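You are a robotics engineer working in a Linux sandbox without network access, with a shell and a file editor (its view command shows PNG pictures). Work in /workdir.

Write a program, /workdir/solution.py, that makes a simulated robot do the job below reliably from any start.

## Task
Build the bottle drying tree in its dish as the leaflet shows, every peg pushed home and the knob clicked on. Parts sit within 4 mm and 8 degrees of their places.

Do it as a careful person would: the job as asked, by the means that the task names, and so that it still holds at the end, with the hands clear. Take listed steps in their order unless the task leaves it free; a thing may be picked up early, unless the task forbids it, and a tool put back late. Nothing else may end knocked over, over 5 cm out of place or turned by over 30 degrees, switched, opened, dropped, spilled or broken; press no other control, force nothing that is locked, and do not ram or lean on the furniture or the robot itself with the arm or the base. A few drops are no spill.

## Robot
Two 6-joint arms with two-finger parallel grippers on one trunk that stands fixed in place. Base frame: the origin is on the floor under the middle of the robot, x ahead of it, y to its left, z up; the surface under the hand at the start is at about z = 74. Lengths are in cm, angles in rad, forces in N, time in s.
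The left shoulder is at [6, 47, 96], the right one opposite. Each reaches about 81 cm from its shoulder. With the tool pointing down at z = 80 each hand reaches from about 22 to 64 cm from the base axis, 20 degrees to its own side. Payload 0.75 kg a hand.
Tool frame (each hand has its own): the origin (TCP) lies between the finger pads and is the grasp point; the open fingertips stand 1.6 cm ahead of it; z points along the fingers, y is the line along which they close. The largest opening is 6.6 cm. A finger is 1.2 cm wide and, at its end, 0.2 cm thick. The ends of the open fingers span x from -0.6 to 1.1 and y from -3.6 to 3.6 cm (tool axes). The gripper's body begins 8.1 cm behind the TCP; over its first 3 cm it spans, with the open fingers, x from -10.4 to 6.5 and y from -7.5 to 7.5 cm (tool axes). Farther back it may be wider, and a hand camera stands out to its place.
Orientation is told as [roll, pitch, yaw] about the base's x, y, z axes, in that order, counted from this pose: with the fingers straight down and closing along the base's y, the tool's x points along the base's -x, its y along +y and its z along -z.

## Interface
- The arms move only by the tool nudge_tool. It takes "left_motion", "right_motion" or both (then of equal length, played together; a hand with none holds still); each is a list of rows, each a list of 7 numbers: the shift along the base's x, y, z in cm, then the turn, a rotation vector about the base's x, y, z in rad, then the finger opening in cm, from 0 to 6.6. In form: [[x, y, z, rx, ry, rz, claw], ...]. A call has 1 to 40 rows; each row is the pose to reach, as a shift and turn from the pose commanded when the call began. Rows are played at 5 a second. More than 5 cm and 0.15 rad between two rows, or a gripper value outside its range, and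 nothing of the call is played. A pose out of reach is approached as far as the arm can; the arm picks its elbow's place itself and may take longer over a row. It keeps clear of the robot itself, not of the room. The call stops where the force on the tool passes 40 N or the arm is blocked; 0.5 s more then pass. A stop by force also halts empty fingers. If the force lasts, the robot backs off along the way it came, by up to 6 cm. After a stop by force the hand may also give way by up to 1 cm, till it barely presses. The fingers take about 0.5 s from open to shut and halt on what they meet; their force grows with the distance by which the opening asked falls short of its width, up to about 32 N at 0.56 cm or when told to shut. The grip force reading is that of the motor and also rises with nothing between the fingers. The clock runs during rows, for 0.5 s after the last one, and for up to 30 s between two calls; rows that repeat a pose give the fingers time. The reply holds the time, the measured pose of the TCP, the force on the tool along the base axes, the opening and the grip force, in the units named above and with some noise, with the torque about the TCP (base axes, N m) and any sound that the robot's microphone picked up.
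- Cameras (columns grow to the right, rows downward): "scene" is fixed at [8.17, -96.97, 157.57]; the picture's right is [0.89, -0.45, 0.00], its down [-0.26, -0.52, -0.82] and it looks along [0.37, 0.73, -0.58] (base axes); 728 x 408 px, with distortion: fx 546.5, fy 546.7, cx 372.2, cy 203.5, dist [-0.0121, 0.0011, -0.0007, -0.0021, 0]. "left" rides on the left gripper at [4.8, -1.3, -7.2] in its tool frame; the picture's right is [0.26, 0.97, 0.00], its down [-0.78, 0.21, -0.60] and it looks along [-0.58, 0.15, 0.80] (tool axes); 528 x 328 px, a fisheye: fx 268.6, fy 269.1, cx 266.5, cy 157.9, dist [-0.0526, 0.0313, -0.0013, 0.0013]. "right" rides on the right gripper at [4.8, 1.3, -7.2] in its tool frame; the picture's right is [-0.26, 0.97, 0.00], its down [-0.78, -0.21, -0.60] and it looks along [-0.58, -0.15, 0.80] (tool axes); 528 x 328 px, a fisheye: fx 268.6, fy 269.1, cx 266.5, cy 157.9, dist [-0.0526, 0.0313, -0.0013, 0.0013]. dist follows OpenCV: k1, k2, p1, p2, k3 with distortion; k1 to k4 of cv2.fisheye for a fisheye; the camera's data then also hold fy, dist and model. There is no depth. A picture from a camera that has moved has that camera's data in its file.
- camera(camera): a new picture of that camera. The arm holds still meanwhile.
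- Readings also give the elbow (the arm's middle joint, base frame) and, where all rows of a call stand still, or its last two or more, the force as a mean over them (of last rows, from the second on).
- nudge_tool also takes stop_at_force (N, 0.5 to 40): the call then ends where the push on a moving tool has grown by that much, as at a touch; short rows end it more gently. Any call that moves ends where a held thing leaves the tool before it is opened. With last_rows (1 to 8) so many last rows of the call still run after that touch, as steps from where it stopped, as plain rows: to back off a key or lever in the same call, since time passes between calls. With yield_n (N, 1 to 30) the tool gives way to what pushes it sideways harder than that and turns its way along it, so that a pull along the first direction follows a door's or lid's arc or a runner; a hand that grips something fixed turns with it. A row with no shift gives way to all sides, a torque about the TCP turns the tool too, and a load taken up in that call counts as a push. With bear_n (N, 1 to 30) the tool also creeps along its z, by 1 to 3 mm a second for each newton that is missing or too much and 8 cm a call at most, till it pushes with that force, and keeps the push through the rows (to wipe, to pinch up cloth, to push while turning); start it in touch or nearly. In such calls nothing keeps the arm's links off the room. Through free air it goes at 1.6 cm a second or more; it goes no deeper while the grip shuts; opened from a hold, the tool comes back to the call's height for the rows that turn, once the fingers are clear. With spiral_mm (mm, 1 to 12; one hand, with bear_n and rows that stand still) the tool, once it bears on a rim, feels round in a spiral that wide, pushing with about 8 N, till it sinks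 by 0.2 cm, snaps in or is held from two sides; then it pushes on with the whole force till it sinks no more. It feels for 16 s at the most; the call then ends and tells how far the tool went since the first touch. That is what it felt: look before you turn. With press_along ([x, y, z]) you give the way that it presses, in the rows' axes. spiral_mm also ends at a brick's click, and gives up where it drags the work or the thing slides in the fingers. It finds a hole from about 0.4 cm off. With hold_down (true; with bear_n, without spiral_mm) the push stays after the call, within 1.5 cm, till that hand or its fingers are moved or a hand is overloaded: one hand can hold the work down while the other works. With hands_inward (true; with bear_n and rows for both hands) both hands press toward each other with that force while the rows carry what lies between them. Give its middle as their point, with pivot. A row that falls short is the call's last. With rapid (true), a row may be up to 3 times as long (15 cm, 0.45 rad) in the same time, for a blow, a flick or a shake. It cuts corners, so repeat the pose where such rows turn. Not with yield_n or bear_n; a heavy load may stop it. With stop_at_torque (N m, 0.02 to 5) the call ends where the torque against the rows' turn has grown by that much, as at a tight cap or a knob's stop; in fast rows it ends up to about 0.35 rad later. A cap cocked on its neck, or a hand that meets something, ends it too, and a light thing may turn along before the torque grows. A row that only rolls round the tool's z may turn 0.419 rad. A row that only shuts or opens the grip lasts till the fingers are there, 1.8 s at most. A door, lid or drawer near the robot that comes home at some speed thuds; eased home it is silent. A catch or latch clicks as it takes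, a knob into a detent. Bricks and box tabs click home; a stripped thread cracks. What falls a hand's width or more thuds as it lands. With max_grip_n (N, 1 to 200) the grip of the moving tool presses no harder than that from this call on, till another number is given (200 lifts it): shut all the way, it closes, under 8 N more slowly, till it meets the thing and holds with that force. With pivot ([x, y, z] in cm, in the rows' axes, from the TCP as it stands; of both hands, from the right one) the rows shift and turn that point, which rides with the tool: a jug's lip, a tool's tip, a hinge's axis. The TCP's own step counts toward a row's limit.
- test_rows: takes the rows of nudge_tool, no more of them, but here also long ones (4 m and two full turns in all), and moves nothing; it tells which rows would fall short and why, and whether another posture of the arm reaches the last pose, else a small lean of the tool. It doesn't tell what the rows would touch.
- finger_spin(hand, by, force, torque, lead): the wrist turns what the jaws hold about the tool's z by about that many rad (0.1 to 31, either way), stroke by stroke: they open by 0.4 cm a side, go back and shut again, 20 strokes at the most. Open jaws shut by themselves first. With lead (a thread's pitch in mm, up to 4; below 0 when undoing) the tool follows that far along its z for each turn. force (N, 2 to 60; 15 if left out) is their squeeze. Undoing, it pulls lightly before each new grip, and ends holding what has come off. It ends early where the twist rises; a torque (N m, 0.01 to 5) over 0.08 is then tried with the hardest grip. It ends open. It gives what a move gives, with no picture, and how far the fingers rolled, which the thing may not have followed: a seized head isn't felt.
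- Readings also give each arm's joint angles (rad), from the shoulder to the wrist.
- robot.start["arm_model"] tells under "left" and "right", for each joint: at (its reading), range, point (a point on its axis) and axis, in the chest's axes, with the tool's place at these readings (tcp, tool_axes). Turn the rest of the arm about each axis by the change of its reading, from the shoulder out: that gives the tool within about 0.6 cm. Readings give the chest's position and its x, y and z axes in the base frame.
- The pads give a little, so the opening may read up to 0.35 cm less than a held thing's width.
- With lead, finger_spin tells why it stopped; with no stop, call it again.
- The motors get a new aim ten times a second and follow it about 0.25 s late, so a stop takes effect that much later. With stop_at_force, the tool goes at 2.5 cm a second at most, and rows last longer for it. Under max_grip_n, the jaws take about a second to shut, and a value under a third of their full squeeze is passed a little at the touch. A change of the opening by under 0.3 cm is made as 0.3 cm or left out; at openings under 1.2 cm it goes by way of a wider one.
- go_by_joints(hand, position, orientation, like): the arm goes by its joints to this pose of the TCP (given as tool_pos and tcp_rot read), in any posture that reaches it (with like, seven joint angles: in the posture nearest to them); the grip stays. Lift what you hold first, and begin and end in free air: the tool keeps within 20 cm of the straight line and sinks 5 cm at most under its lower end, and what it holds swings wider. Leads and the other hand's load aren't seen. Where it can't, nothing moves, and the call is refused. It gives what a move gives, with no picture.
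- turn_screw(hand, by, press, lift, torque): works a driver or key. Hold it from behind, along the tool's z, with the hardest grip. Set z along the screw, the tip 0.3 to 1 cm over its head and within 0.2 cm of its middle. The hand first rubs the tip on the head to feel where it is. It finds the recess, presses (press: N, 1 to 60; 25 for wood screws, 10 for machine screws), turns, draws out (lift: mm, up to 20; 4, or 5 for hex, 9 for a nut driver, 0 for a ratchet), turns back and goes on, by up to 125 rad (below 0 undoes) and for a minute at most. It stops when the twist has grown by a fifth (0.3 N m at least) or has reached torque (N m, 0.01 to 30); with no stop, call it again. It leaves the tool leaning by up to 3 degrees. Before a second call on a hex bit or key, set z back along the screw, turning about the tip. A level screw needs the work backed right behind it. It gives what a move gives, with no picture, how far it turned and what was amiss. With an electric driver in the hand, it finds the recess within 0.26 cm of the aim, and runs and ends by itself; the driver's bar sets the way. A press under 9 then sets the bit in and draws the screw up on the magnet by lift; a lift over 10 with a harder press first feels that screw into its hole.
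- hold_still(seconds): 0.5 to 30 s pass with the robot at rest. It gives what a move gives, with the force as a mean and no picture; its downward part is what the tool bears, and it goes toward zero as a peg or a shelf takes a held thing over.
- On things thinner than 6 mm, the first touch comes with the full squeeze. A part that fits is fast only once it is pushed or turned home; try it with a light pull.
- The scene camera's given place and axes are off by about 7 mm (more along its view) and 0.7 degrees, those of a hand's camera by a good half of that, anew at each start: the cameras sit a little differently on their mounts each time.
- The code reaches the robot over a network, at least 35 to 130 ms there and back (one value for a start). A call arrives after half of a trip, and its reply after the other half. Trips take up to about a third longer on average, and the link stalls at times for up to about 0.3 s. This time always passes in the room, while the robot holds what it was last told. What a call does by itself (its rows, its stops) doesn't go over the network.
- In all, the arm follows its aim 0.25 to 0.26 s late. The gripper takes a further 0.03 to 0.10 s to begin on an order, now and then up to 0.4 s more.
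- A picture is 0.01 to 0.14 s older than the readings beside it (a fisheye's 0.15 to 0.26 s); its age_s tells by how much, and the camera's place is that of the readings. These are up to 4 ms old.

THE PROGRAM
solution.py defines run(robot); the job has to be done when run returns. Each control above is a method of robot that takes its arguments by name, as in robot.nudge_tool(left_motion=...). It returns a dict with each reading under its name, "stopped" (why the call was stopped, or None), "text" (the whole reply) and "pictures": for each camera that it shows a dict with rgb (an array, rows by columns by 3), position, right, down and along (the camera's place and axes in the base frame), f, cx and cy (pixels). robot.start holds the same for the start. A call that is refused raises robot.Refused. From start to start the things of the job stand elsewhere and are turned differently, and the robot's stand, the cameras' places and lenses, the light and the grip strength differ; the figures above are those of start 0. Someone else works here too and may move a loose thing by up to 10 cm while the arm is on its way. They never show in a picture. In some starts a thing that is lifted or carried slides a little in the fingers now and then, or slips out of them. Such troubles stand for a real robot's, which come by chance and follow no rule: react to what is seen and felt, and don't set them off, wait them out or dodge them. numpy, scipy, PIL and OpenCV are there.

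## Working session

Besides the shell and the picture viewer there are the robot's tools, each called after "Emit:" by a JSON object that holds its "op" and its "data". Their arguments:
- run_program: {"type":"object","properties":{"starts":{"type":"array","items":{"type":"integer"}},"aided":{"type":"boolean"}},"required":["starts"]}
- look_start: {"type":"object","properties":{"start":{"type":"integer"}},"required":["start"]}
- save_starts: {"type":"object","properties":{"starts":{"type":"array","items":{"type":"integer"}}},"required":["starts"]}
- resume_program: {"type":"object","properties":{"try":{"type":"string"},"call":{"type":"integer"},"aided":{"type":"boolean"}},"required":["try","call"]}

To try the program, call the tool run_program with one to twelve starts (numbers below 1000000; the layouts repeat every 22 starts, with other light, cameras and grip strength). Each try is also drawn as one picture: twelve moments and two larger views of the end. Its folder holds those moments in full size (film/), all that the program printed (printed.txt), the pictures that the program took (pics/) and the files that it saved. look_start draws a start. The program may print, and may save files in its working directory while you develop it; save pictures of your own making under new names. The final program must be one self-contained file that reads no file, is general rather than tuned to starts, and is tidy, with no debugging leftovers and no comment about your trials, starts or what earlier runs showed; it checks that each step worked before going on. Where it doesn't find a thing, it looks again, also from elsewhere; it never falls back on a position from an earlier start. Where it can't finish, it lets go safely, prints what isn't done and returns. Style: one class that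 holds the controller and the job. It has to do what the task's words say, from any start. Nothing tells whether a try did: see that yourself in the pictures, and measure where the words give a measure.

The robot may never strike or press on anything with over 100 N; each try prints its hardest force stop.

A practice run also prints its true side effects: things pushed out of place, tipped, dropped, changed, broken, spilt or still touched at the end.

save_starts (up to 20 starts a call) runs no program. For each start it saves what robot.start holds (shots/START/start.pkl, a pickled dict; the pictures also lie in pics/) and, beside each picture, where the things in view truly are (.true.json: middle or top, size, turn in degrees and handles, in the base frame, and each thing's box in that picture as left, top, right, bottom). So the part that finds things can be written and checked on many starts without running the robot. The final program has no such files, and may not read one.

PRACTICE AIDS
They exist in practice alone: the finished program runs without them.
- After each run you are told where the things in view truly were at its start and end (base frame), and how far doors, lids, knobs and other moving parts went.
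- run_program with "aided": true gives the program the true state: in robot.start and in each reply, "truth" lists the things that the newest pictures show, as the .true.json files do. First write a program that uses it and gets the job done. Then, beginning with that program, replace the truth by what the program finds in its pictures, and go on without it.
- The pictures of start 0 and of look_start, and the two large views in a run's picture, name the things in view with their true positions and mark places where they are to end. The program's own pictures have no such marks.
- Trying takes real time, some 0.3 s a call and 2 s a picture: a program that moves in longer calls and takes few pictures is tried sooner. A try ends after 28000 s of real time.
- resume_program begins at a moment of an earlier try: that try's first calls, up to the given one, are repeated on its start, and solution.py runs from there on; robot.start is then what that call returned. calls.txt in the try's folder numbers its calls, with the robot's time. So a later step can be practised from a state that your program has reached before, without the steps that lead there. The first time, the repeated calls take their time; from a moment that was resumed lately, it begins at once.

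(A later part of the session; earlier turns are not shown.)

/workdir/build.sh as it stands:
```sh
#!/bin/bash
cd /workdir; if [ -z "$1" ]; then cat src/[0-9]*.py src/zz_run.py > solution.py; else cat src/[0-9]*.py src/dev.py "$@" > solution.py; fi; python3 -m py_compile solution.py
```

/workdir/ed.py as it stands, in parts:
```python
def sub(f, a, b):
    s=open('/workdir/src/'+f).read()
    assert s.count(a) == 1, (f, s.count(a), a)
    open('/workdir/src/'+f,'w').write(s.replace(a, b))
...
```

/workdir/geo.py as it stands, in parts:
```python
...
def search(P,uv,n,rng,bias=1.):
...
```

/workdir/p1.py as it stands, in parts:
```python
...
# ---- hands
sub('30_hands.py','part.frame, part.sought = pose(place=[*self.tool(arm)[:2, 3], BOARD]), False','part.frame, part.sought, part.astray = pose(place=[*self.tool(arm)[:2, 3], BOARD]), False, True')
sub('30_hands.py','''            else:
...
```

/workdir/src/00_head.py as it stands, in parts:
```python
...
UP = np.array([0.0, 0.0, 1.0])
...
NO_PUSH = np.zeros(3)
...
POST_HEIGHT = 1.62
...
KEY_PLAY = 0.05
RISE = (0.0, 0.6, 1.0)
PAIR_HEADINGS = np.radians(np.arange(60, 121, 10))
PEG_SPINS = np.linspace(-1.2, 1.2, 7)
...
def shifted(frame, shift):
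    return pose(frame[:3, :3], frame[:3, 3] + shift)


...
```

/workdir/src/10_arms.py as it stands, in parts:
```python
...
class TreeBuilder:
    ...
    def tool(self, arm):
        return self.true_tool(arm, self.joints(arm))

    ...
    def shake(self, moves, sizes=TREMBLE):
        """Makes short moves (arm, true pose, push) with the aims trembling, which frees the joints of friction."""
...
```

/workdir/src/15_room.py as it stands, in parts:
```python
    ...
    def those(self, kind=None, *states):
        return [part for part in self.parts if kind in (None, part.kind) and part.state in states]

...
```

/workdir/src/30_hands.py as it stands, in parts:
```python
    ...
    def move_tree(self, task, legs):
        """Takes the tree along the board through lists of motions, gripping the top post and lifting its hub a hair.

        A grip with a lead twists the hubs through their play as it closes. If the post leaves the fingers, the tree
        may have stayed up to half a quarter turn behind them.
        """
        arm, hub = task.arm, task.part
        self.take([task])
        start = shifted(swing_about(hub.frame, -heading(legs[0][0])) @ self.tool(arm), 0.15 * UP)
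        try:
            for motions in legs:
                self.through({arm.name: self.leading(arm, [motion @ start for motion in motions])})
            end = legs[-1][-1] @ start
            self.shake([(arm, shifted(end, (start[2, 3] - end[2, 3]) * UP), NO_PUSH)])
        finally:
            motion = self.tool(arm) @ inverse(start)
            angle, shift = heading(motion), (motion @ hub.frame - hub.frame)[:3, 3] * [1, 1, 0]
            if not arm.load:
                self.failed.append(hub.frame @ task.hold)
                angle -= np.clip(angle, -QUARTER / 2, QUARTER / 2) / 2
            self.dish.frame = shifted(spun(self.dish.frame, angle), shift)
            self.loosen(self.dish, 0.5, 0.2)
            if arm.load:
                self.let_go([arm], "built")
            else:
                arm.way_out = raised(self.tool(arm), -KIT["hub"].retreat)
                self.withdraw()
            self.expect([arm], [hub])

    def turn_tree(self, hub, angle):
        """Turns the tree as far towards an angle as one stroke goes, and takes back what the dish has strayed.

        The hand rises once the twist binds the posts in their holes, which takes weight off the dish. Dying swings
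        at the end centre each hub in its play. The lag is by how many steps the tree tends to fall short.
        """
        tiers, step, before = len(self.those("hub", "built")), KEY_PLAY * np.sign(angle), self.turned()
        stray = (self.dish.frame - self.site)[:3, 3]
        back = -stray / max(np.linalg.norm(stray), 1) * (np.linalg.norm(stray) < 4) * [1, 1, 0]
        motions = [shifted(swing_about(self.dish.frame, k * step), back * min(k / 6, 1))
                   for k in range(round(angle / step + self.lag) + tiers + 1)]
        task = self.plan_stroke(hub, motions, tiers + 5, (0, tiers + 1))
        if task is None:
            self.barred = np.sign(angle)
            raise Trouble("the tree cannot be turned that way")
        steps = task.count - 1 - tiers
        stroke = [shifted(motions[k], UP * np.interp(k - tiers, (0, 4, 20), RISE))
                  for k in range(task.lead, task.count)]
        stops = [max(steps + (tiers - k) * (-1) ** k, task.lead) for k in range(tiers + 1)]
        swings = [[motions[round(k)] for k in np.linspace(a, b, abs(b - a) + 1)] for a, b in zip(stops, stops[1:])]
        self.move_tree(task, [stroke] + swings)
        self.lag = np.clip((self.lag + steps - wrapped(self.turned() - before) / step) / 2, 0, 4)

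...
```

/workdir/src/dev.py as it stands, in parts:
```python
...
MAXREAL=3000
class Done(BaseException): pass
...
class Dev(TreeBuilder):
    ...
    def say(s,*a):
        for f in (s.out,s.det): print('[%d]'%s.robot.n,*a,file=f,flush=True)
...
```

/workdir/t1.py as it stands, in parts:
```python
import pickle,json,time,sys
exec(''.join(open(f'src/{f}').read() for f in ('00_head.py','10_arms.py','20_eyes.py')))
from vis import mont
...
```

```bash
cd /workdir; cat > st2.py <<'E'
import glob,re,numpy as np,sys
R=[]
for f in sorted(sum([glob.glob(f'/workdir/runs/{p}_*/det.txt') for p in sys.argv[1:]],[])):
    cur=[]
    for l in open(f):
        m=re.search(r'mv hand (\S+) z(\S+) w (\S+)',l)
        if m and float(m[3])<2: cur.append((float(m[1]),float(m[2]),l.split('true yaws')[-1].strip(),float(m[3])))
        elif 'move@' in l:
            if len(cur)>2 and max(abs(c[0]) for c in cur)>20:
                k=int(np.argmax([c[1] for c in cur])); R.append((cur[k][1],cur[k][0],cur[-1][1],len(cur[k][2].split())-1,f.split('/')[-2],cur[k][2],re.search(r'lean \S+',l)[0]))
            cur=[]
R.sort(reverse=True); print(len(R))
for r in R[:22]: print(r)
for t in (1,2,3):
    z=np.array([r[0] for r in R if r[3]==t]); print(t,len(z),z.mean().round(2),z.std().round(2),np.percentile(z,[5,50,95]).round(2))
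print('end height',np.percentile([r[2] for r in R],[0,5,50,95,99,100]))
print()
for r in R:
    if r[3]==1: print(r)
E
python3 st2.py '03[2-7]' '04?'
```

```text
131
(1.07, 127.8, 0.0, 2, '032_start4', '-58 -144/z81.6 -96/t1/z87.6', 'lean 0.0')
(1.05, 90.5, 0.16, 1, '034_start13', '-3 -91/z82.2', 'lean 0.0')
(1.01, -90.4, -0.01, 1, '032_start4', '-176 92/z82.2', 'lean 0.0')
(0.96, -79.1, 0.07, 1, '032_start6', '-168 -170/z82.0', 'lean 0.0')
(0.91, -116.2, 0.15, 2, '032_start14', '-122 144/t1/z81.6 7/t1/z87.4', 'lean 0.2')
(0.88, 87.7, 0.04, 2, '034_start6', '-47 -43/z81.5 -85/z87.4', 'lean 0.0')
(0.86, 91.1, 0.05, 1, '032_start0', '7 99/z82.0', 'lean 0.5')
(0.81, 128.1, 0.17, 2, '034_start17', '-38 55/t1/z81.5 103/t1/z87.3', 'lean 0.0')
(0.81, 79.1, 0.07, 1, '032_start14', '-15 -102/t1/z82.0', 'lean 0.2')
(0.81, -90.2, -0.02, 1, '036_start4', '-176 92/z81.9', 'lean 0.0')
(0.8, -73.3, 0.15, 1, '034_start16', '-159 108/t1/z81.9', 'lean 0.2')
(0.8, -79.1, 0.08, 1, '034_start6', '-167 -170/z81.9', 'lean 0.0')
(0.73, 85.2, 0.02, 3, '045_start6', '-93 0/z81.3 140/t1/z86.9 -173/t1/z92.6', 'lean 0.0')
(0.73, -82.2, -0.01, 1, '037_start8', '-168 -171/z81.9', 'lean 0.4')
(0.7, -70.5, 0.03, 1, '034_start17', '-158 -70/t1/z81.8', 'lean 0.2')
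(0.69, 70.6, 0.02, 1, '034_start5', '-25 -23/z81.8', 'lean 0.5')
(0.69, -64.8, 0.13, 3, '032_start4', '-85 -179/z81.3 -138/t1/z86.8 -6/t1/z92.6', 'lean 0.0')
(0.69, -79.4, -0.04, 1, '034_start18', '-167 -80/z81.8', 'lean 0.5')
(0.68, 85.3, 0.24, 1, '036_start0', '6 99/t1/z81.9', 'lean 0.5')
(0.68, 64.9, 0.08, 3, '032_start4', '-34 -121/z81.4 -72/t1/z86.9 66/t1/z92.6', 'lean 0.0')
(0.66, 70.8, -0.04, 1, '037_start1', '-22 -19/z81.8', 'lean 0.5')
(0.63, 87.8, 0.07, 2, '032_start6', '-46 -42/t1/z81.6 -85/t1/z87.2', 'lean 0.0')
1 33 0.54 0.29 [0.04 0.6  0.98]
2 39 0.42 0.23 [0.14 0.41 0.88]
3 59 0.35 0.16 [0.12 0.32 0.63]
end height [-0.12  -0.03   0.06   0.23   0.345  0.39 ]

(1.05, 90.5, 0.16, 1, '034_start13', '-3 -91/z82.2', 'lean 0.0')
(1.01, -90.4, -0.01, 1, '032_start4', '-176 92/z82.2', 'lean 0.0')
(0.96, -79.1, 0.07, 1, '032_start6', '-168 -170/z82.0', 'lean 0.0')
(0.86, 91.1, 0.05, 1, '032_start0', '7 99/z82.0', 'lean 0.5')
(0.81, 79.1, 0.07, 1, '032_start14', '-15 -102/t1/z82.0', 'lean 0.2')
(0.81, -90.2, -0.02, 1, '036_start4', '-176 92/z81.9', 'lean 0.0')
(0.8, -73.3, 0.15, 1, '034_start16', '-159 108/t1/z81.9', 'lean 0.2')
(0.8, -79.1, 0.08, 1, '034_start6', '-167 -170/z81.9', 'lean 0.0')
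(0.73, -82.2, -0.01, 1, '037_start8', '-168 -171/z81.9', 'lean 0.4')
(0.7, -70.5, 0.03, 1, '034_start17', '-158 -70/t1/z81.8', 'lean 0.2')
(0.69, 70.6, 0.02, 1, '034_start5', '-25 -23/z81.8', 'lean 0.5')
(0.69, -79.4, -0.04, 1, '034_start18', '-167 -80/z81.8', 'lean 0.5')
(0.68, 85.3, 0.24, 1, '036_start0', '6 99/t1/z81.9', 'lean 0.5')
(0.66, 70.8, -0.04, 1, '037_start1', '-22 -19/z81.8', 'lean 0.5')
(0.62, 73.7, 0.0, 1, '037_start3', '-21 -19/z81.7', 'lean 0.5')
(0.62, -70.6, 0.03, 1, '045_start6', '-166 -79/z81.7', 'lean 0.0')
(0.6, 67.9, -0.03, 1, '037_start5', '-26 -23/t1/z81.7', 'lean 0.5')
(0.57, 59.7, -0.03, 1, '036_start7', '65 68/z81.7', 'lean 0.6')
(0.57, -70.8, -0.05, 1, '043_start32', '-156 112/z81.7', 'lean 0.6')
(0.53, -45.4, 0.06, 1, '043_start33', '-132 -44/z81.6', 'lean 0.6')
(0.52, 59.9, 0.03, 1, '036_start2', '-35 57/z81.6', 'lean 0.6')
(0.41, -68.1, 0.04, 1, '034_start15', '-165 -168/z81.5', 'lean 0.6')
(0.35, 82.3, 0.23, 1, '032_start12', '-14 79/z81.5', 'lean 0.4')
(0.35, 68.3, 0.24, 1, '043_start43', '167 -101/t1/z81.5', 'lean 0.4')
(0.33, 67.8, 0.21, 1, '043_start41', '77 -9/z81.5', 'lean 0.6')
(0.3, -62.4, 0.01, 1, '045_start10', '-168 -168/z81.4', 'lean 0.5')
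(0.26, 30.8, 0.13, 1, '045_start1', '-62 120/z81.4', 'lean 0.4')
(0.25, 64.5, 0.1, 1, '034_start19', '77 -11/t1/z81.3', 'lean 0.5')
(0.15, 48.5, 0.04, 1, '045_start19', '78 -11/t1/z81.3', 'lean 0.4')
(0.07, 22.6, 0.02, 1, '032_start2', '-22 69/t1/z81.2', 'lean 0.6')
(0.05, -51.2, -0.04, 1, '043_start33', '-176 -89/t1/z81.3', 'lean 0.6')
(0.03, -24.8, -0.0, 1, '032_start10', '-169 99/t1/z81.2', 'lean 0.4')
(0.02, -31.4, -0.03, 1, '032_start11', '-154 -65/t1/z81.2', 'lean 0.6')
```

```bash
cd /workdir
python3 - <<'E'
from ed import sub
sub('30_hands.py','''        A grip with a lead twists the hubs through their play as it closes. If the post leaves the fingers, the tree
        may have stayed up to half a quarter turn behind them.
''','''        A grip with a lead twists the hubs through their play as it closes. If the hand does not come down at the
        end, a hub has left its post and is turned back till it drops on. If the post leaves the fingers, the tree
        may have stayed up to half a quarter turn behind them.
''')
sub('30_hands.py','''            end = legs[-1][-1] @ start
            self.shake([(arm, shifted(end, (start[2, 3] - end[2, 3]) * UP), NO_PUSH)])
''','''            for end in [motion @ start for motion in legs[-1][-1:] + legs[0][::-1]]:
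                self.shake([(arm, shifted(end, (start[2, 3] - end[2, 3]) * UP), NO_PUSH)])
                if self.tool(arm)[2, 3] < start[2, 3] + POST_HEIGHT / 2:
                    break
''')
sub('30_hands.py','''np.interp(k - tiers, (0, 4, 20), RISE))
''','''np.interp(k - tiers, (0, 4, 20), RISE[tiers]))
''')
sub('00_head.py','''RISE = (0.0, 0.6, 1.0)
''','''# How far the hand rises in the course of a stroke that turns the tree, by the number of posts that share the rise.
RISE = {1: (0.0, 0.55, 0.7), 2: (0.0, 0.6, 1.0), 3: (0.0, 0.6, 1.0)}
''')
E
cat ed.py; diff -r src old/src_046
cat > x11.py <<'E'
MAXTROUBLE=5; MAXREAL=2600
class Dev(Dev):
    forced=()
    def turn_tree(s,hub,angle):
        t=len(s.those('hub','built')); old=RISE[t]
        if t not in s.forced and t<3 and abs(angle)>.9:
            s.forced+=(t,); RISE[t]={1:(0,1.0,2.2),2:(0,1.4,3.3)}[t]; s.say('FORCED rise',t)
        try: super().turn_tree(hub,angle)
        finally: RISE[t]=old
    def step(s):
        if len(s.those('peg','built'))>=8: raise Done()
        super().step()
E
./build.sh x11.py
```

```text
def sub(f, a, b):
    s=open('/workdir/src/'+f).read()
    assert s.count(a) == 1, (f, s.count(a), a)
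    open('/workdir/src/'+f,'w').write(s.replace(a, b))
def cut(file,a,b,new):
    s=open('/workdir/src/'+file).read(); i=s.index(a); j=s.index(b,i) if b else len(s); open('/workdir/src/'+file,'w').write(s[:i]+new+s[j:])
diff -r src/00_head.py old/src_046/00_head.py
95,96c95
< # How far the hand rises in the course of a stroke that turns the tree, by the number of posts that share the rise.
< RISE = {1: (0.0, 0.55, 0.7), 2: (0.0, 0.6, 1.0), 3: (0.0, 0.6, 1.0)}
---
> RISE = (0.0, 0.6, 1.0)
diff -r src/30_hands.py old/src_046/30_hands.py
311,312c311
<         A grip with a lead twists the hubs through their play as it closes. If the hand does not come down at the
<         end, a hub has left its post and is turned back till it drops on. If the post leaves the fingers, the tree
---
>         A grip with a lead twists the hubs through their play as it closes. If the post leaves the fingers, the tree
321,324c320,321
<             for end in [motion @ start for motion in legs[-1][-1:] + legs[0][::-1]]:
<                 self.shake([(arm, shifted(end, (start[2, 3] - end[2, 3]) * UP), NO_PUSH)])
<                 if self.tool(arm)[2, 3] < start[2, 3] + POST_HEIGHT / 2:
<                     break
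---
>             end = legs[-1][-1] @ start
>             self.shake([(arm, shifted(end, (start[2, 3] - end[2, 3]) * UP), NO_PUSH)])
356c353
<         stroke = [shifted(motions[k], UP * np.interp(k - tiers, (0, 4, 20), RISE[tiers]))
---
>         stroke = [shifted(motions[k], UP * np.interp(k - tiers, (0, 4, 20), RISE))
```

```bash
cd /workdir; python3 - <<'E'
from ed import sub
sub('30_hands.py','RISE[tiers]))','RISE[tiers > 1]))')
sub('00_head.py','''# How far the hand rises in the course of a stroke that turns the tree, by the number of posts that share the rise.
RISE = {1: (0.0, 0.55, 0.7), 2: (0.0, 0.6, 1.0), 3: (0.0, 0.6, 1.0)}
''','''# How far the hand rises in the course of a stroke that turns the tree: on one post, and if several share the rise.
RISE = ((0.0, 0.55, 0.7), (0.0, 0.6, 1.0))
''')
E
cat > x11.py <<'E'
MAXTROUBLE=5; MAXREAL=2600
class Dev(Dev):
    forced=()
    def turn_tree(s,hub,angle):
        global RISE
        t=len(s.those('hub','built')); old=RISE
        if t not in s.forced and t<3 and abs(angle)>.9:
            s.forced+=(t,); RISE=((0,1.0,2.2),(0,1.4,3.3)); s.say('FORCED rise',t)
        try: super().turn_tree(hub,angle)
        finally: RISE=old
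    def step(s):
        if len(s.those('peg','built'))>=8: raise Done()
        super().step()
E
./build.sh x11.py
```

```text
(no output)
```

Emit:
{"op": "run_program", "data": {"starts": [79,4,6,0], "aided": true}}

```text
start 79: the program ran to its end; ended at 393 s after 218 calls; force stops 0; side effects: none; picture: runs/048_start79/film.png
truly, at the start (base frame, cm): bottle tree dish middle [37.0, -1.0, 77.1], turned -90.0 degrees; bottle tree hub middle [39.6, 15.2, 78.5], turned -114.0 degrees; bottle peg middle [26.0, 27.5, 79.1], turned -90.0 degrees; bottle peg middle [34.5, 27.5, 79.1], turned -90.0 degrees; bottle peg middle [43.0, 27.5, 79.1], turned -90.0 degrees; bottle peg middle [26.0, 33.5, 79.1], turned -90.0 degrees; bottle tree hub middle [41.5, -18.5, 78.5], turned -90.0 degrees; bottle peg middle [34.5, 33.5, 79.1], turned -90.0 degrees; bottle peg middle [43.0, 33.5, 79.1], turned -90.0 degrees; bottle peg middle [26.0, -29.5, 79.1], turned -90.0 degrees; bottle peg middle [34.5, -29.5, 79.1], turned -90.0 degrees; bottle tree hub middle [23.4, 18.9, 78.5], turned 15.0 degrees; bottle peg middle [43.0, -29.5, 79.1], turned -90.0 degrees; bottle peg middle [26.0, -35.5, 79.1], turned -90.0 degrees; bottle peg middle [34.5, -35.5, 79.1], turned -90.0 degrees; bottle peg middle [43.0, -35.5, 79.1], turned -90.0 degrees
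truly, at the end (base frame, cm): bottle tree dish middle [37.1, -1.7, 77.1], turned -54.0 degrees; bottle tree hub middle [44.0, -0.5, 79.2], turned 21.0 degrees; bottle peg middle [26.0, 27.5, 79.1], turned -90.0 degrees; bottle peg middle [34.5, 27.5, 79.1], turned -90.0 degrees; bottle peg middle [46.9, 2.9, 77.4], turned 100.0 degrees; bottle peg middle [26.0, 33.5, 79.1], turned -90.0 degrees; bottle tree hub middle [41.5, -18.5, 78.5], turned -90.0 degrees; bottle peg middle [34.5, 33.5, 79.1], turned -90.0 degrees; bottle peg middle [43.0, 33.5, 79.1], turned -90.0 degrees; bottle peg middle [26.0, -29.5, 79.1], turned -90.0 degrees; bottle peg middle [34.5, -29.5, 79.1], turned -90.0 degrees; bottle tree hub middle [23.4, 18.9, 78.5], turned 15.0 degrees; bottle peg middle [43.6, -5.3, 80.2], turned -156.0 degrees; bottle peg middle [26.0, -35.5, 79.1], turned -90.0 degrees; bottle peg middle [34.5, -35.5, 79.1], turned -90.0 degrees; bottle peg middle [43.0, -35.5, 79.1], turned -90.0 degrees

start 4: the program ran to its end; ended at 405 s after 219 calls; force stops 0; side effects: none; picture: runs/048_start4/film.png
truly, at the start (base frame, cm): bottle tree dish middle [37.0, 9.0, 77.1], turned -90.0 degrees; bottle tree hub middle [41.5, 26.5, 78.5], turned -90.0 degrees; bottle peg middle [26.0, 37.5, 79.1], turned -90.0 degrees; bottle peg middle [34.5, 37.5, 79.1], turned -90.0 degrees; bottle peg middle [43.0, 37.5, 79.1], turned -90.0 degrees; bottle peg middle [26.0, 43.5, 79.1], turned -90.0 degrees; bottle tree hub middle [41.5, -8.5, 78.5], turned -90.0 degrees; bottle peg middle [34.5, 43.5, 79.1], turned -90.0 degrees; bottle peg middle [43.0, 43.5, 79.1], turned -90.0 degrees; bottle peg middle [26.0, -19.5, 79.1], turned -90.0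 degrees; bottle peg middle [34.5, -19.5, 79.1], turned -90.0 degrees; bottle tree hub middle [23.3, 24.7, 78.5], turned 3.0 degrees; bottle peg middle [43.0, -19.5, 79.1], turned -90.0 degrees; bottle peg middle [26.0, -25.5, 79.1], turned -90.0 degrees; bottle peg middle [34.5, -25.5, 79.1], turned -90.0 degrees; bottle peg middle [43.0, -25.5, 79.1], turned -90.0 degrees
truly, at the end (base frame, cm): bottle tree dish middle [37.0, 9.4, 77.1], turned -142.0 degrees; bottle tree hub middle [41.5, 26.5, 78.5], turned -90.0 degrees; bottle peg middle [26.0, 37.5, 79.1], turned -90.0 degrees; bottle peg middle [34.5, 37.5, 79.1], turned -90.0 degrees; bottle peg middle [46.9, 8.3, 79.6], turned 91.0 degrees; bottle peg middle [26.0, 43.5, 79.1], turned -90.0 degrees; bottle tree hub middle [43.0, 5.4, 79.2], turned -67.0 degrees; bottle peg middle [34.5, 43.5, 79.1], turned -90.0 degrees; bottle peg middle [43.0, 43.5, 79.1], turned -90.0 degrees; bottle peg middle [26.0, -19.5, 79.1], turned -90.0 degrees; bottle peg middle [41.5, 1.1, 77.8], turned 176.0 degrees; bottle tree hub middle [23.3, 24.7, 78.5], turned 3.0 degrees; bottle peg middle [43.0, -19.5, 79.1], turned -90.0 degrees; bottle peg middle [26.0, -25.5, 79.1], turned -90.0 degrees; bottle peg middle [34.5, -25.5, 79.1], turned -90.0 degrees; bottle peg middle [43.0, -25.5, 79.1], turned -90.0 degrees

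start 6: the program ran to its end; ended at 396 s after 224 calls; force stops 0; side effects: none; picture: runs/048_start6/film.png
truly, at the start (base frame, cm): bottle tree dish middle [42.7, -12.4, 77.1], turned -90.0 degrees; bottle tree hub middle [42.2, 8.7, 78.5], turned -17.0 degrees; bottle peg middle [31.7, 16.1, 79.1], turned -90.0 degrees; bottle peg middle [40.2, 16.1, 79.1], turned -90.0 degrees; bottle peg middle [48.7, 16.1, 79.1], turned -90.0 degrees; bottle peg middle [31.7, 22.1, 79.1], turned -90.0 degrees; bottle tree hub middle [38.6, -32.7, 78.5], turned -82.0 degrees; bottle peg middle [40.2, 22.1, 79.1], turned -90.0 degrees; bottle peg middle [48.7, 22.1, 79.1], turned -90.0 degrees; bottle peg middle [31.6, -40.9, 79.1], turned -90.0 degrees; bottle peg middle [40.1, -40.9, 79.1], turned -90.0 degrees; bottle tree hub middle [26.1, -3.9, 78.5], turned 36.0 degrees; bottle peg middle [48.6, -40.9, 79.1], turned -90.0 degrees; bottle peg middle [31.6, -46.9, 79.1], turned -90.0 degrees; bottle peg middle [40.1, -46.9, 79.1], turned -90.0 degrees; bottle peg middle [48.6, -46.9, 79.1], turned -90.0 degrees
truly, at the end (base frame, cm): bottle tree dish middle [41.6, -10.9, 77.1], turned -151.0 degrees; bottle tree hub middle [48.4, -9.0, 79.2], turned -72.0 degrees; bottle peg middle [31.7, 16.1, 79.1], turned -90.0 degrees; bottle peg middle [40.2, 16.1, 79.1], turned -90.0 degrees; bottle peg middle [48.7, 16.1, 79.1], turned -90.0 degrees; bottle peg middle [31.7, 22.1, 79.1], turned -90.0 degrees; bottle tree hub middle [38.7, -32.7, 78.5], turned -82.0 degrees; bottle peg middle [48.4, -4.3, 77.8], turned 126.0 degrees; bottle peg middle [31.7, -40.9, 79.1], turned -90.0 degrees; bottle peg middle [51.1, -13.0, 79.6], turned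 -120.0 degrees; bottle tree hub middle [26.1, -3.9, 78.5], turned 36.0 degrees; bottle peg middle [48.7, -40.9, 79.1], turned -90.0 degrees; bottle peg middle [31.7, -46.9, 79.1], turned -90.0 degrees; bottle peg middle [40.2, -46.9, 79.1], turned -90.0 degrees; bottle peg middle [48.7, -46.9, 79.1], turned -90.0 degrees; teal stopper cup middle [26.6, -14.9, 77.4], turned -11.0 degrees

start 0: the program ran to its end; ended at 396 s after 228 calls; force stops 0; side effects: none; picture: runs/048_start0/film.png
truly, at the start (base frame, cm): bottle tree dish middle [49.5, -4.3, 77.1], turned -78.0 degrees; bottle tree hub middle [56.3, 17.0, 78.5], turned 88.0 degrees; bottle peg middle [41.3, 24.0, 79.1], turned -90.0 degrees; bottle peg middle [49.8, 23.9, 79.1], turned -90.0 degrees; bottle peg middle [58.3, 23.9, 79.1], turned -90.0 degrees; bottle peg middle [41.3, 30.0, 79.1], turned -90.0 degrees; bottle tree hub middle [56.5, -22.1, 78.5], turned -90.0 degrees; bottle peg middle [49.8, 29.9, 79.1], turned -90.0 degrees; bottle peg middle [58.3, 29.9, 79.1], turned -90.0 degrees; bottle peg middle [41.0, -33.0, 79.1], turned -90.0 degrees; bottle peg middle [49.5, -33.1, 79.1], turned -90.0 degrees; bottle tree hub middle [43.6, 14.1, 78.5], turned -105.0 degrees; bottle peg middle [58.0, -33.1, 79.1], turned -90.0 degrees; bottle peg middle [40.9, -39.0, 79.1], turned -90.0 degrees; bottle peg middle [49.4, -39.1, 79.1], turned -90.0 degrees; bottle peg middle [57.9, -39.1, 79.1], turned -90.0 degrees
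truly, at the end (base frame, cm): bottle tree dish middle [47.3, -4.9, 77.1], turned 8.0 degrees; bottle tree hub middle [53.5, -3.1, 79.3], turned -139.0 degrees; bottle peg middle [54.7, 1.3, 77.7], turned 125.0 degrees; bottle peg middle [58.3, 23.9, 79.1], turned -90.0 degrees; bottle tree hub middle [56.5, -22.1, 78.5], turned -90.0 degrees; bottle peg middle [49.8, 29.9, 79.1], turned -90.0 degrees; bottle peg middle [41.0, -33.0, 79.1], turned -90.0 degrees; bottle peg middle [49.5, -33.1, 79.1], turned -90.0 degrees; bottle tree hub middle [43.6, 14.1, 78.5], turned -105.0 degrees; bottle peg middle [58.0, -33.1, 79.1], turned -90.0 degrees; bottle peg middle [40.9, -39.0, 79.1], turned -90.0 degrees; bottle peg middle [55.1, -7.7, 79.9], turned -132.0 degrees; bottle peg middle [57.9, -39.1, 79.1], turned -90.0 degrees; teal stopper cup middle [32.7, -12.4, 76.8], turned 163.0 degrees; carrying knob middle [37.9, -26.0, 76.7], turned 135.0 degrees; dark parts board middle [49.6, -4.6, 75.3], turned -90.0 degrees
```

```bash
cd /workdir; for s in 79 4 6 0; do echo == $s; grep -A22 FORCED runs/048_start$s/det.txt | grep -E "mv hand|FORCED|move@|TROUBLE|!!|LOST" | cut -c1-150; done
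```

```text
== 79
[137] FORCED rise 1
[148]   mv hand 91.3 z2.30 w 1.49 f (-0 -1 -1) true yaws -54 -89/t1/z83.4
[149]   mv hand 88.9 z1.50 w 1.49 f (0 -2 14) true yaws -54 -91/t1/z82.7
[150]   mv hand 88.6 z1.50 w 1.49 f (3 3 11) true yaws -54 -91/t1/z82.7
[151]   mv hand 91.4 z1.50 w 1.49 f (-2 -3 9) true yaws -54 -89/t1/z82.7
[152]   mv hand 88.9 z1.53 w 1.49 f (2 1 12) true yaws -54 -91/t1/z82.7
[153]   mv hand 86.2 z1.53 w 1.49 f (-0 -2 8) true yaws -54 -94/t1/z82.7
[154]   mv hand 83.2 z1.52 w 1.49 f (-1 -2 5) true yaws -54 -97/t1/z82.7
[155]   mv hand 80.4 z1.53 w 1.49 f (-0 -2 6) true yaws -54 -100/t1/z82.7
[156]   mv hand 77.3 z1.53 w 1.49 f (-0 -3 7) true yaws -54 -103/t1/z82.7
[157]   mv hand 74.5 z1.53 w 1.49 f (0 -1 7) true yaws -54 -105/t1/z82.7
[158]   mv hand 71.7 z1.52 w 1.49 f (1 2 10) true yaws -54 -108/t1/z82.7
[159]   mv hand 68.9 z1.52 w 1.49 f (-0 -3 9) true yaws -54 -111/t2/z82.7
[160]   mv hand 66.0 z1.53 w 1.49 f (2 2 10) true yaws -54 -114/t1/z82.7
[161]   mv hand 62.9 z1.53 w 1.49 f (-0 -2 6) true yaws -54 -117/t1/z82.7
[162]   mv hand 60.2 z1.53 w 1.49 f (-2 -4 5) true yaws -54 -120/t2/z82.7
[163]   mv hand 57.1 z1.52 w 1.49 f (1 -0 7) true yaws -54 -123/t1/z82.7
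[164]   mv hand 54.2 z1.53 w 1.49 f (2 2 8) true yaws -54 -126/t2/z82.7
== 4
[138] FORCED rise 1
[149]   mv hand -91.6 z2.12 w 1.49 f (3 -4 -2) true yaws -142 89/t1/z83.2
[150]   mv hand -88.9 z1.51 w 1.52 f (-2 2 19) true yaws -142 92/t2/z82.7
[151]   mv hand -89.0 z1.46 w 1.55 f (-0 -2 12) true yaws -142 92/t3/z82.7
[152]   mv hand -92.0 z1.46 w 1.55 f (-2 2 8) true yaws -142 89/t3/z82.7
[153]   mv hand -89.0 z1.46 w 1.55 f (0 -2 12) true yaws -142 92/t3/z82.7
[154]   mv hand -86.2 z1.46 w 1.55 f (-0 0 9) true yaws -142 94/t3/z82.7
[155]   mv hand -83.4 z1.46 w 1.52 f (-0 -2 10) true yaws -142 97/t3/z82.7
[156]   mv hand -80.6 z1.46 w 1.52 f (-1 -0 9) true yaws -142 100/t2/z82.7
[157]   mv hand -77.9 z1.47 w 1.52 f (-2 1 9) true yaws -142 102/t2/z82.7
[158]   mv hand -74.7 z1.46 w 1.52 f (1 -1 12) true yaws -142 106/t2/z82.7
[159]   mv hand -71.8 z1.46 w 1.52 f (-2 1 9) true yaws -142 109/t2/z82.7
[160]   mv hand -69.0 z1.46 w 1.52 f (0 0 10) true yaws -142 111/t2/z82.7
[161]   mv hand -65.9 z1.46 w 1.52 f (1 0 10) true yaws -142 114/t2/z82.7
[162]   mv hand -63.3 z1.47 w 1.52 f (2 -1 12) true yaws -142 117/t2/z82.7
[163]   mv hand -60.4 z1.46 w 1.52 f (1 -2 9) true yaws -142 120/t2/z82.7
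[164]   mv hand -57.4 z1.44 w 1.52 f (0 0 12) true yaws -142 123/t2/z82.7
[165]   mv hand -54.7 z1.46 w 1.52 f (-1 2 7) true yaws -142 126/t2/z82.7
== 6
[147] FORCED rise 1
[158]   mv hand -80.1 z2.25 w 1.5 f (2 3 -1) true yaws -151 -171/t1/z83.3
[159]   mv hand -77.1 z1.52 w 1.5 f (-2 -1 17) true yaws -151 -168/t2/z82.7
[160]   mv hand -77.1 z1.52 w 1.5 f (-2 -2 8) true yaws -151 -168/t2/z82.7
[161]   mv hand -79.8 z1.52 w 1.5 f (1 2 10) true yaws -151 -171/t1/z82.7
[162]   mv hand -77.1 z1.53 w 1.5 f (-2 -2 8) true yaws -151 -168/t1/z82.7
[163]   mv hand -74.5 z1.52 w 1.5 f (-1 1 9) true yaws -151 -166/t1/z82.7
[164]   mv hand -71.1 z1.52 w 1.5 f (-2 -2 9) true yaws -151 -162/t1/z82.7
[165]   mv hand -68.3 z1.52 w 1.5 f (-3 -2 9) true yaws -151 -160/t1/z82.7
[166]   mv hand -65.9 z1.52 w 1.5 f (-1 -1 11) true yaws -151 -157/t1/z82.7
[167]   mv hand -62.8 z1.50 w 1.5 f (1 2 12) true yaws -151 -154/t1/z82.7
[168]   mv hand -59.9 z1.50 w 1.5 f (-3 -1 8) true yaws -151 -151/t1/z82.7
[169]   mv hand -56.9 z1.49 w 1.5 f (-3 -2 7) true yaws -151 -148/t1/z82.7
[170]   mv hand -54.1 z1.50 w 1.5 f (-0 2 12) true yaws -151 -145/t1/z82.7
[171]   mv hand -51.7 z1.51 w 1.5 f (-1 1 11) true yaws -151 -143/t1/z82.7
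[172]   mv hand -48.7 z1.51 w 1.5 f (-0 2 12) true yaws -151 -140/t1/z82.7
[173]   mv hand -45.6 z1.52 w 1.5 f (0 2 12) true yaws -151 -137/t1/z82.7
[174]   mv hand -42.9 z1.53 w 1.5 f (1 2 10) true yaws -151 -134/t1/z82.7
== 0
[148] FORCED rise 1
[159]   mv hand 88.7 z1.91 w 1.52 f (-4 -3 -1) true yaws 8 102/t1/z83.1
[160]   mv hand 85.8 z1.44 w 1.48 f (1 0 10) true yaws 8 101/t2/z82.7
[161]   mv hand 85.8 z1.45 w 1.48 f (1 -0 5) true yaws 8 101/t2/z82.7
[162]   mv hand 88.7 z1.47 w 1.48 f (0 -0 7) true yaws 8 104/t2/z82.7
[163]   mv hand 85.8 z1.45 w 1.48 f (-2 -2 5) true yaws 8 101/t2/z82.7
[164]   mv hand 83.2 z1.46 w 1.48 f (-1 -1 4) true yaws 8 98/t2/z82.7
[165]   mv hand 80.2 z1.46 w 1.48 f (0 -0 5) true yaws 8 95/t2/z82.7
[166]   mv hand 77.4 z1.45 w 1.48 f (-0 0 4) true yaws 8 92/t2/z82.7
[167]   mv hand 74.5 z1.45 w 1.48 f (-1 -2 4) true yaws 8 90/t2/z82.7
[168]   mv hand 71.2 z1.48 w 1.48 f (-0 -2 4) true yaws 8 86/t2/z82.7
[169]   mv hand 68.7 z1.47 w 1.48 f (1 -1 6) true yaws 8 84/t3/z82.7
[170]   mv hand 65.8 z1.47 w 1.48 f (1 -0 6) true yaws 8 81/t3/z82.7
[171]   mv hand 62.8 z1.47 w 1.48 f (1 0 7) true yaws 8 78/t3/z82.7
[172]   mv hand 60.0 z1.46 w 1.48 f (0 -1 4) true yaws 8 75/t3/z82.7
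[173]   mv hand 57.0 z1.46 w 1.48 f (0 1 6) true yaws 8 72/t3/z82.7
[174]   mv hand 54.3 z1.44 w 1.48 f (0 -0 5) true yaws 8 70/t3/z82.7
[175]   mv hand 51.4 z1.44 w 1.48 f (-0 -0 6) true yaws 8 67/t3/z82.7
```

```bash
cd /workdir; cp old/src_046/30_hands.py src/30_hands.py; python3 - <<'E'
from ed import sub
sub('30_hands.py','''np.interp(k - tiers, (0, 4, 20), RISE))
''','''np.interp(k - tiers, (0, 4, 20), RISE[tiers > 1]))
''')
E
./build.sh; diff solution.py old/solution_046.py; awk 'length>120' solution.py | wc -l; cp -r src old/src_049; cp solution.py old/solution_049.py
```

```text
95,96c95
< # How far the hand rises in the course of a stroke that turns the tree: on one post, and if several share the rise.
< RISE = ((0.0, 0.55, 0.7), (0.0, 0.6, 1.0))
---
> RISE = (0.0, 0.6, 1.0)
1822c1821
<         stroke = [shifted(motions[k], UP * np.interp(k - tiers, (0, 4, 20), RISE[tiers > 1]))
---
>         stroke = [shifted(motions[k], UP * np.interp(k - tiers, (0, 4, 20), RISE))
0
```

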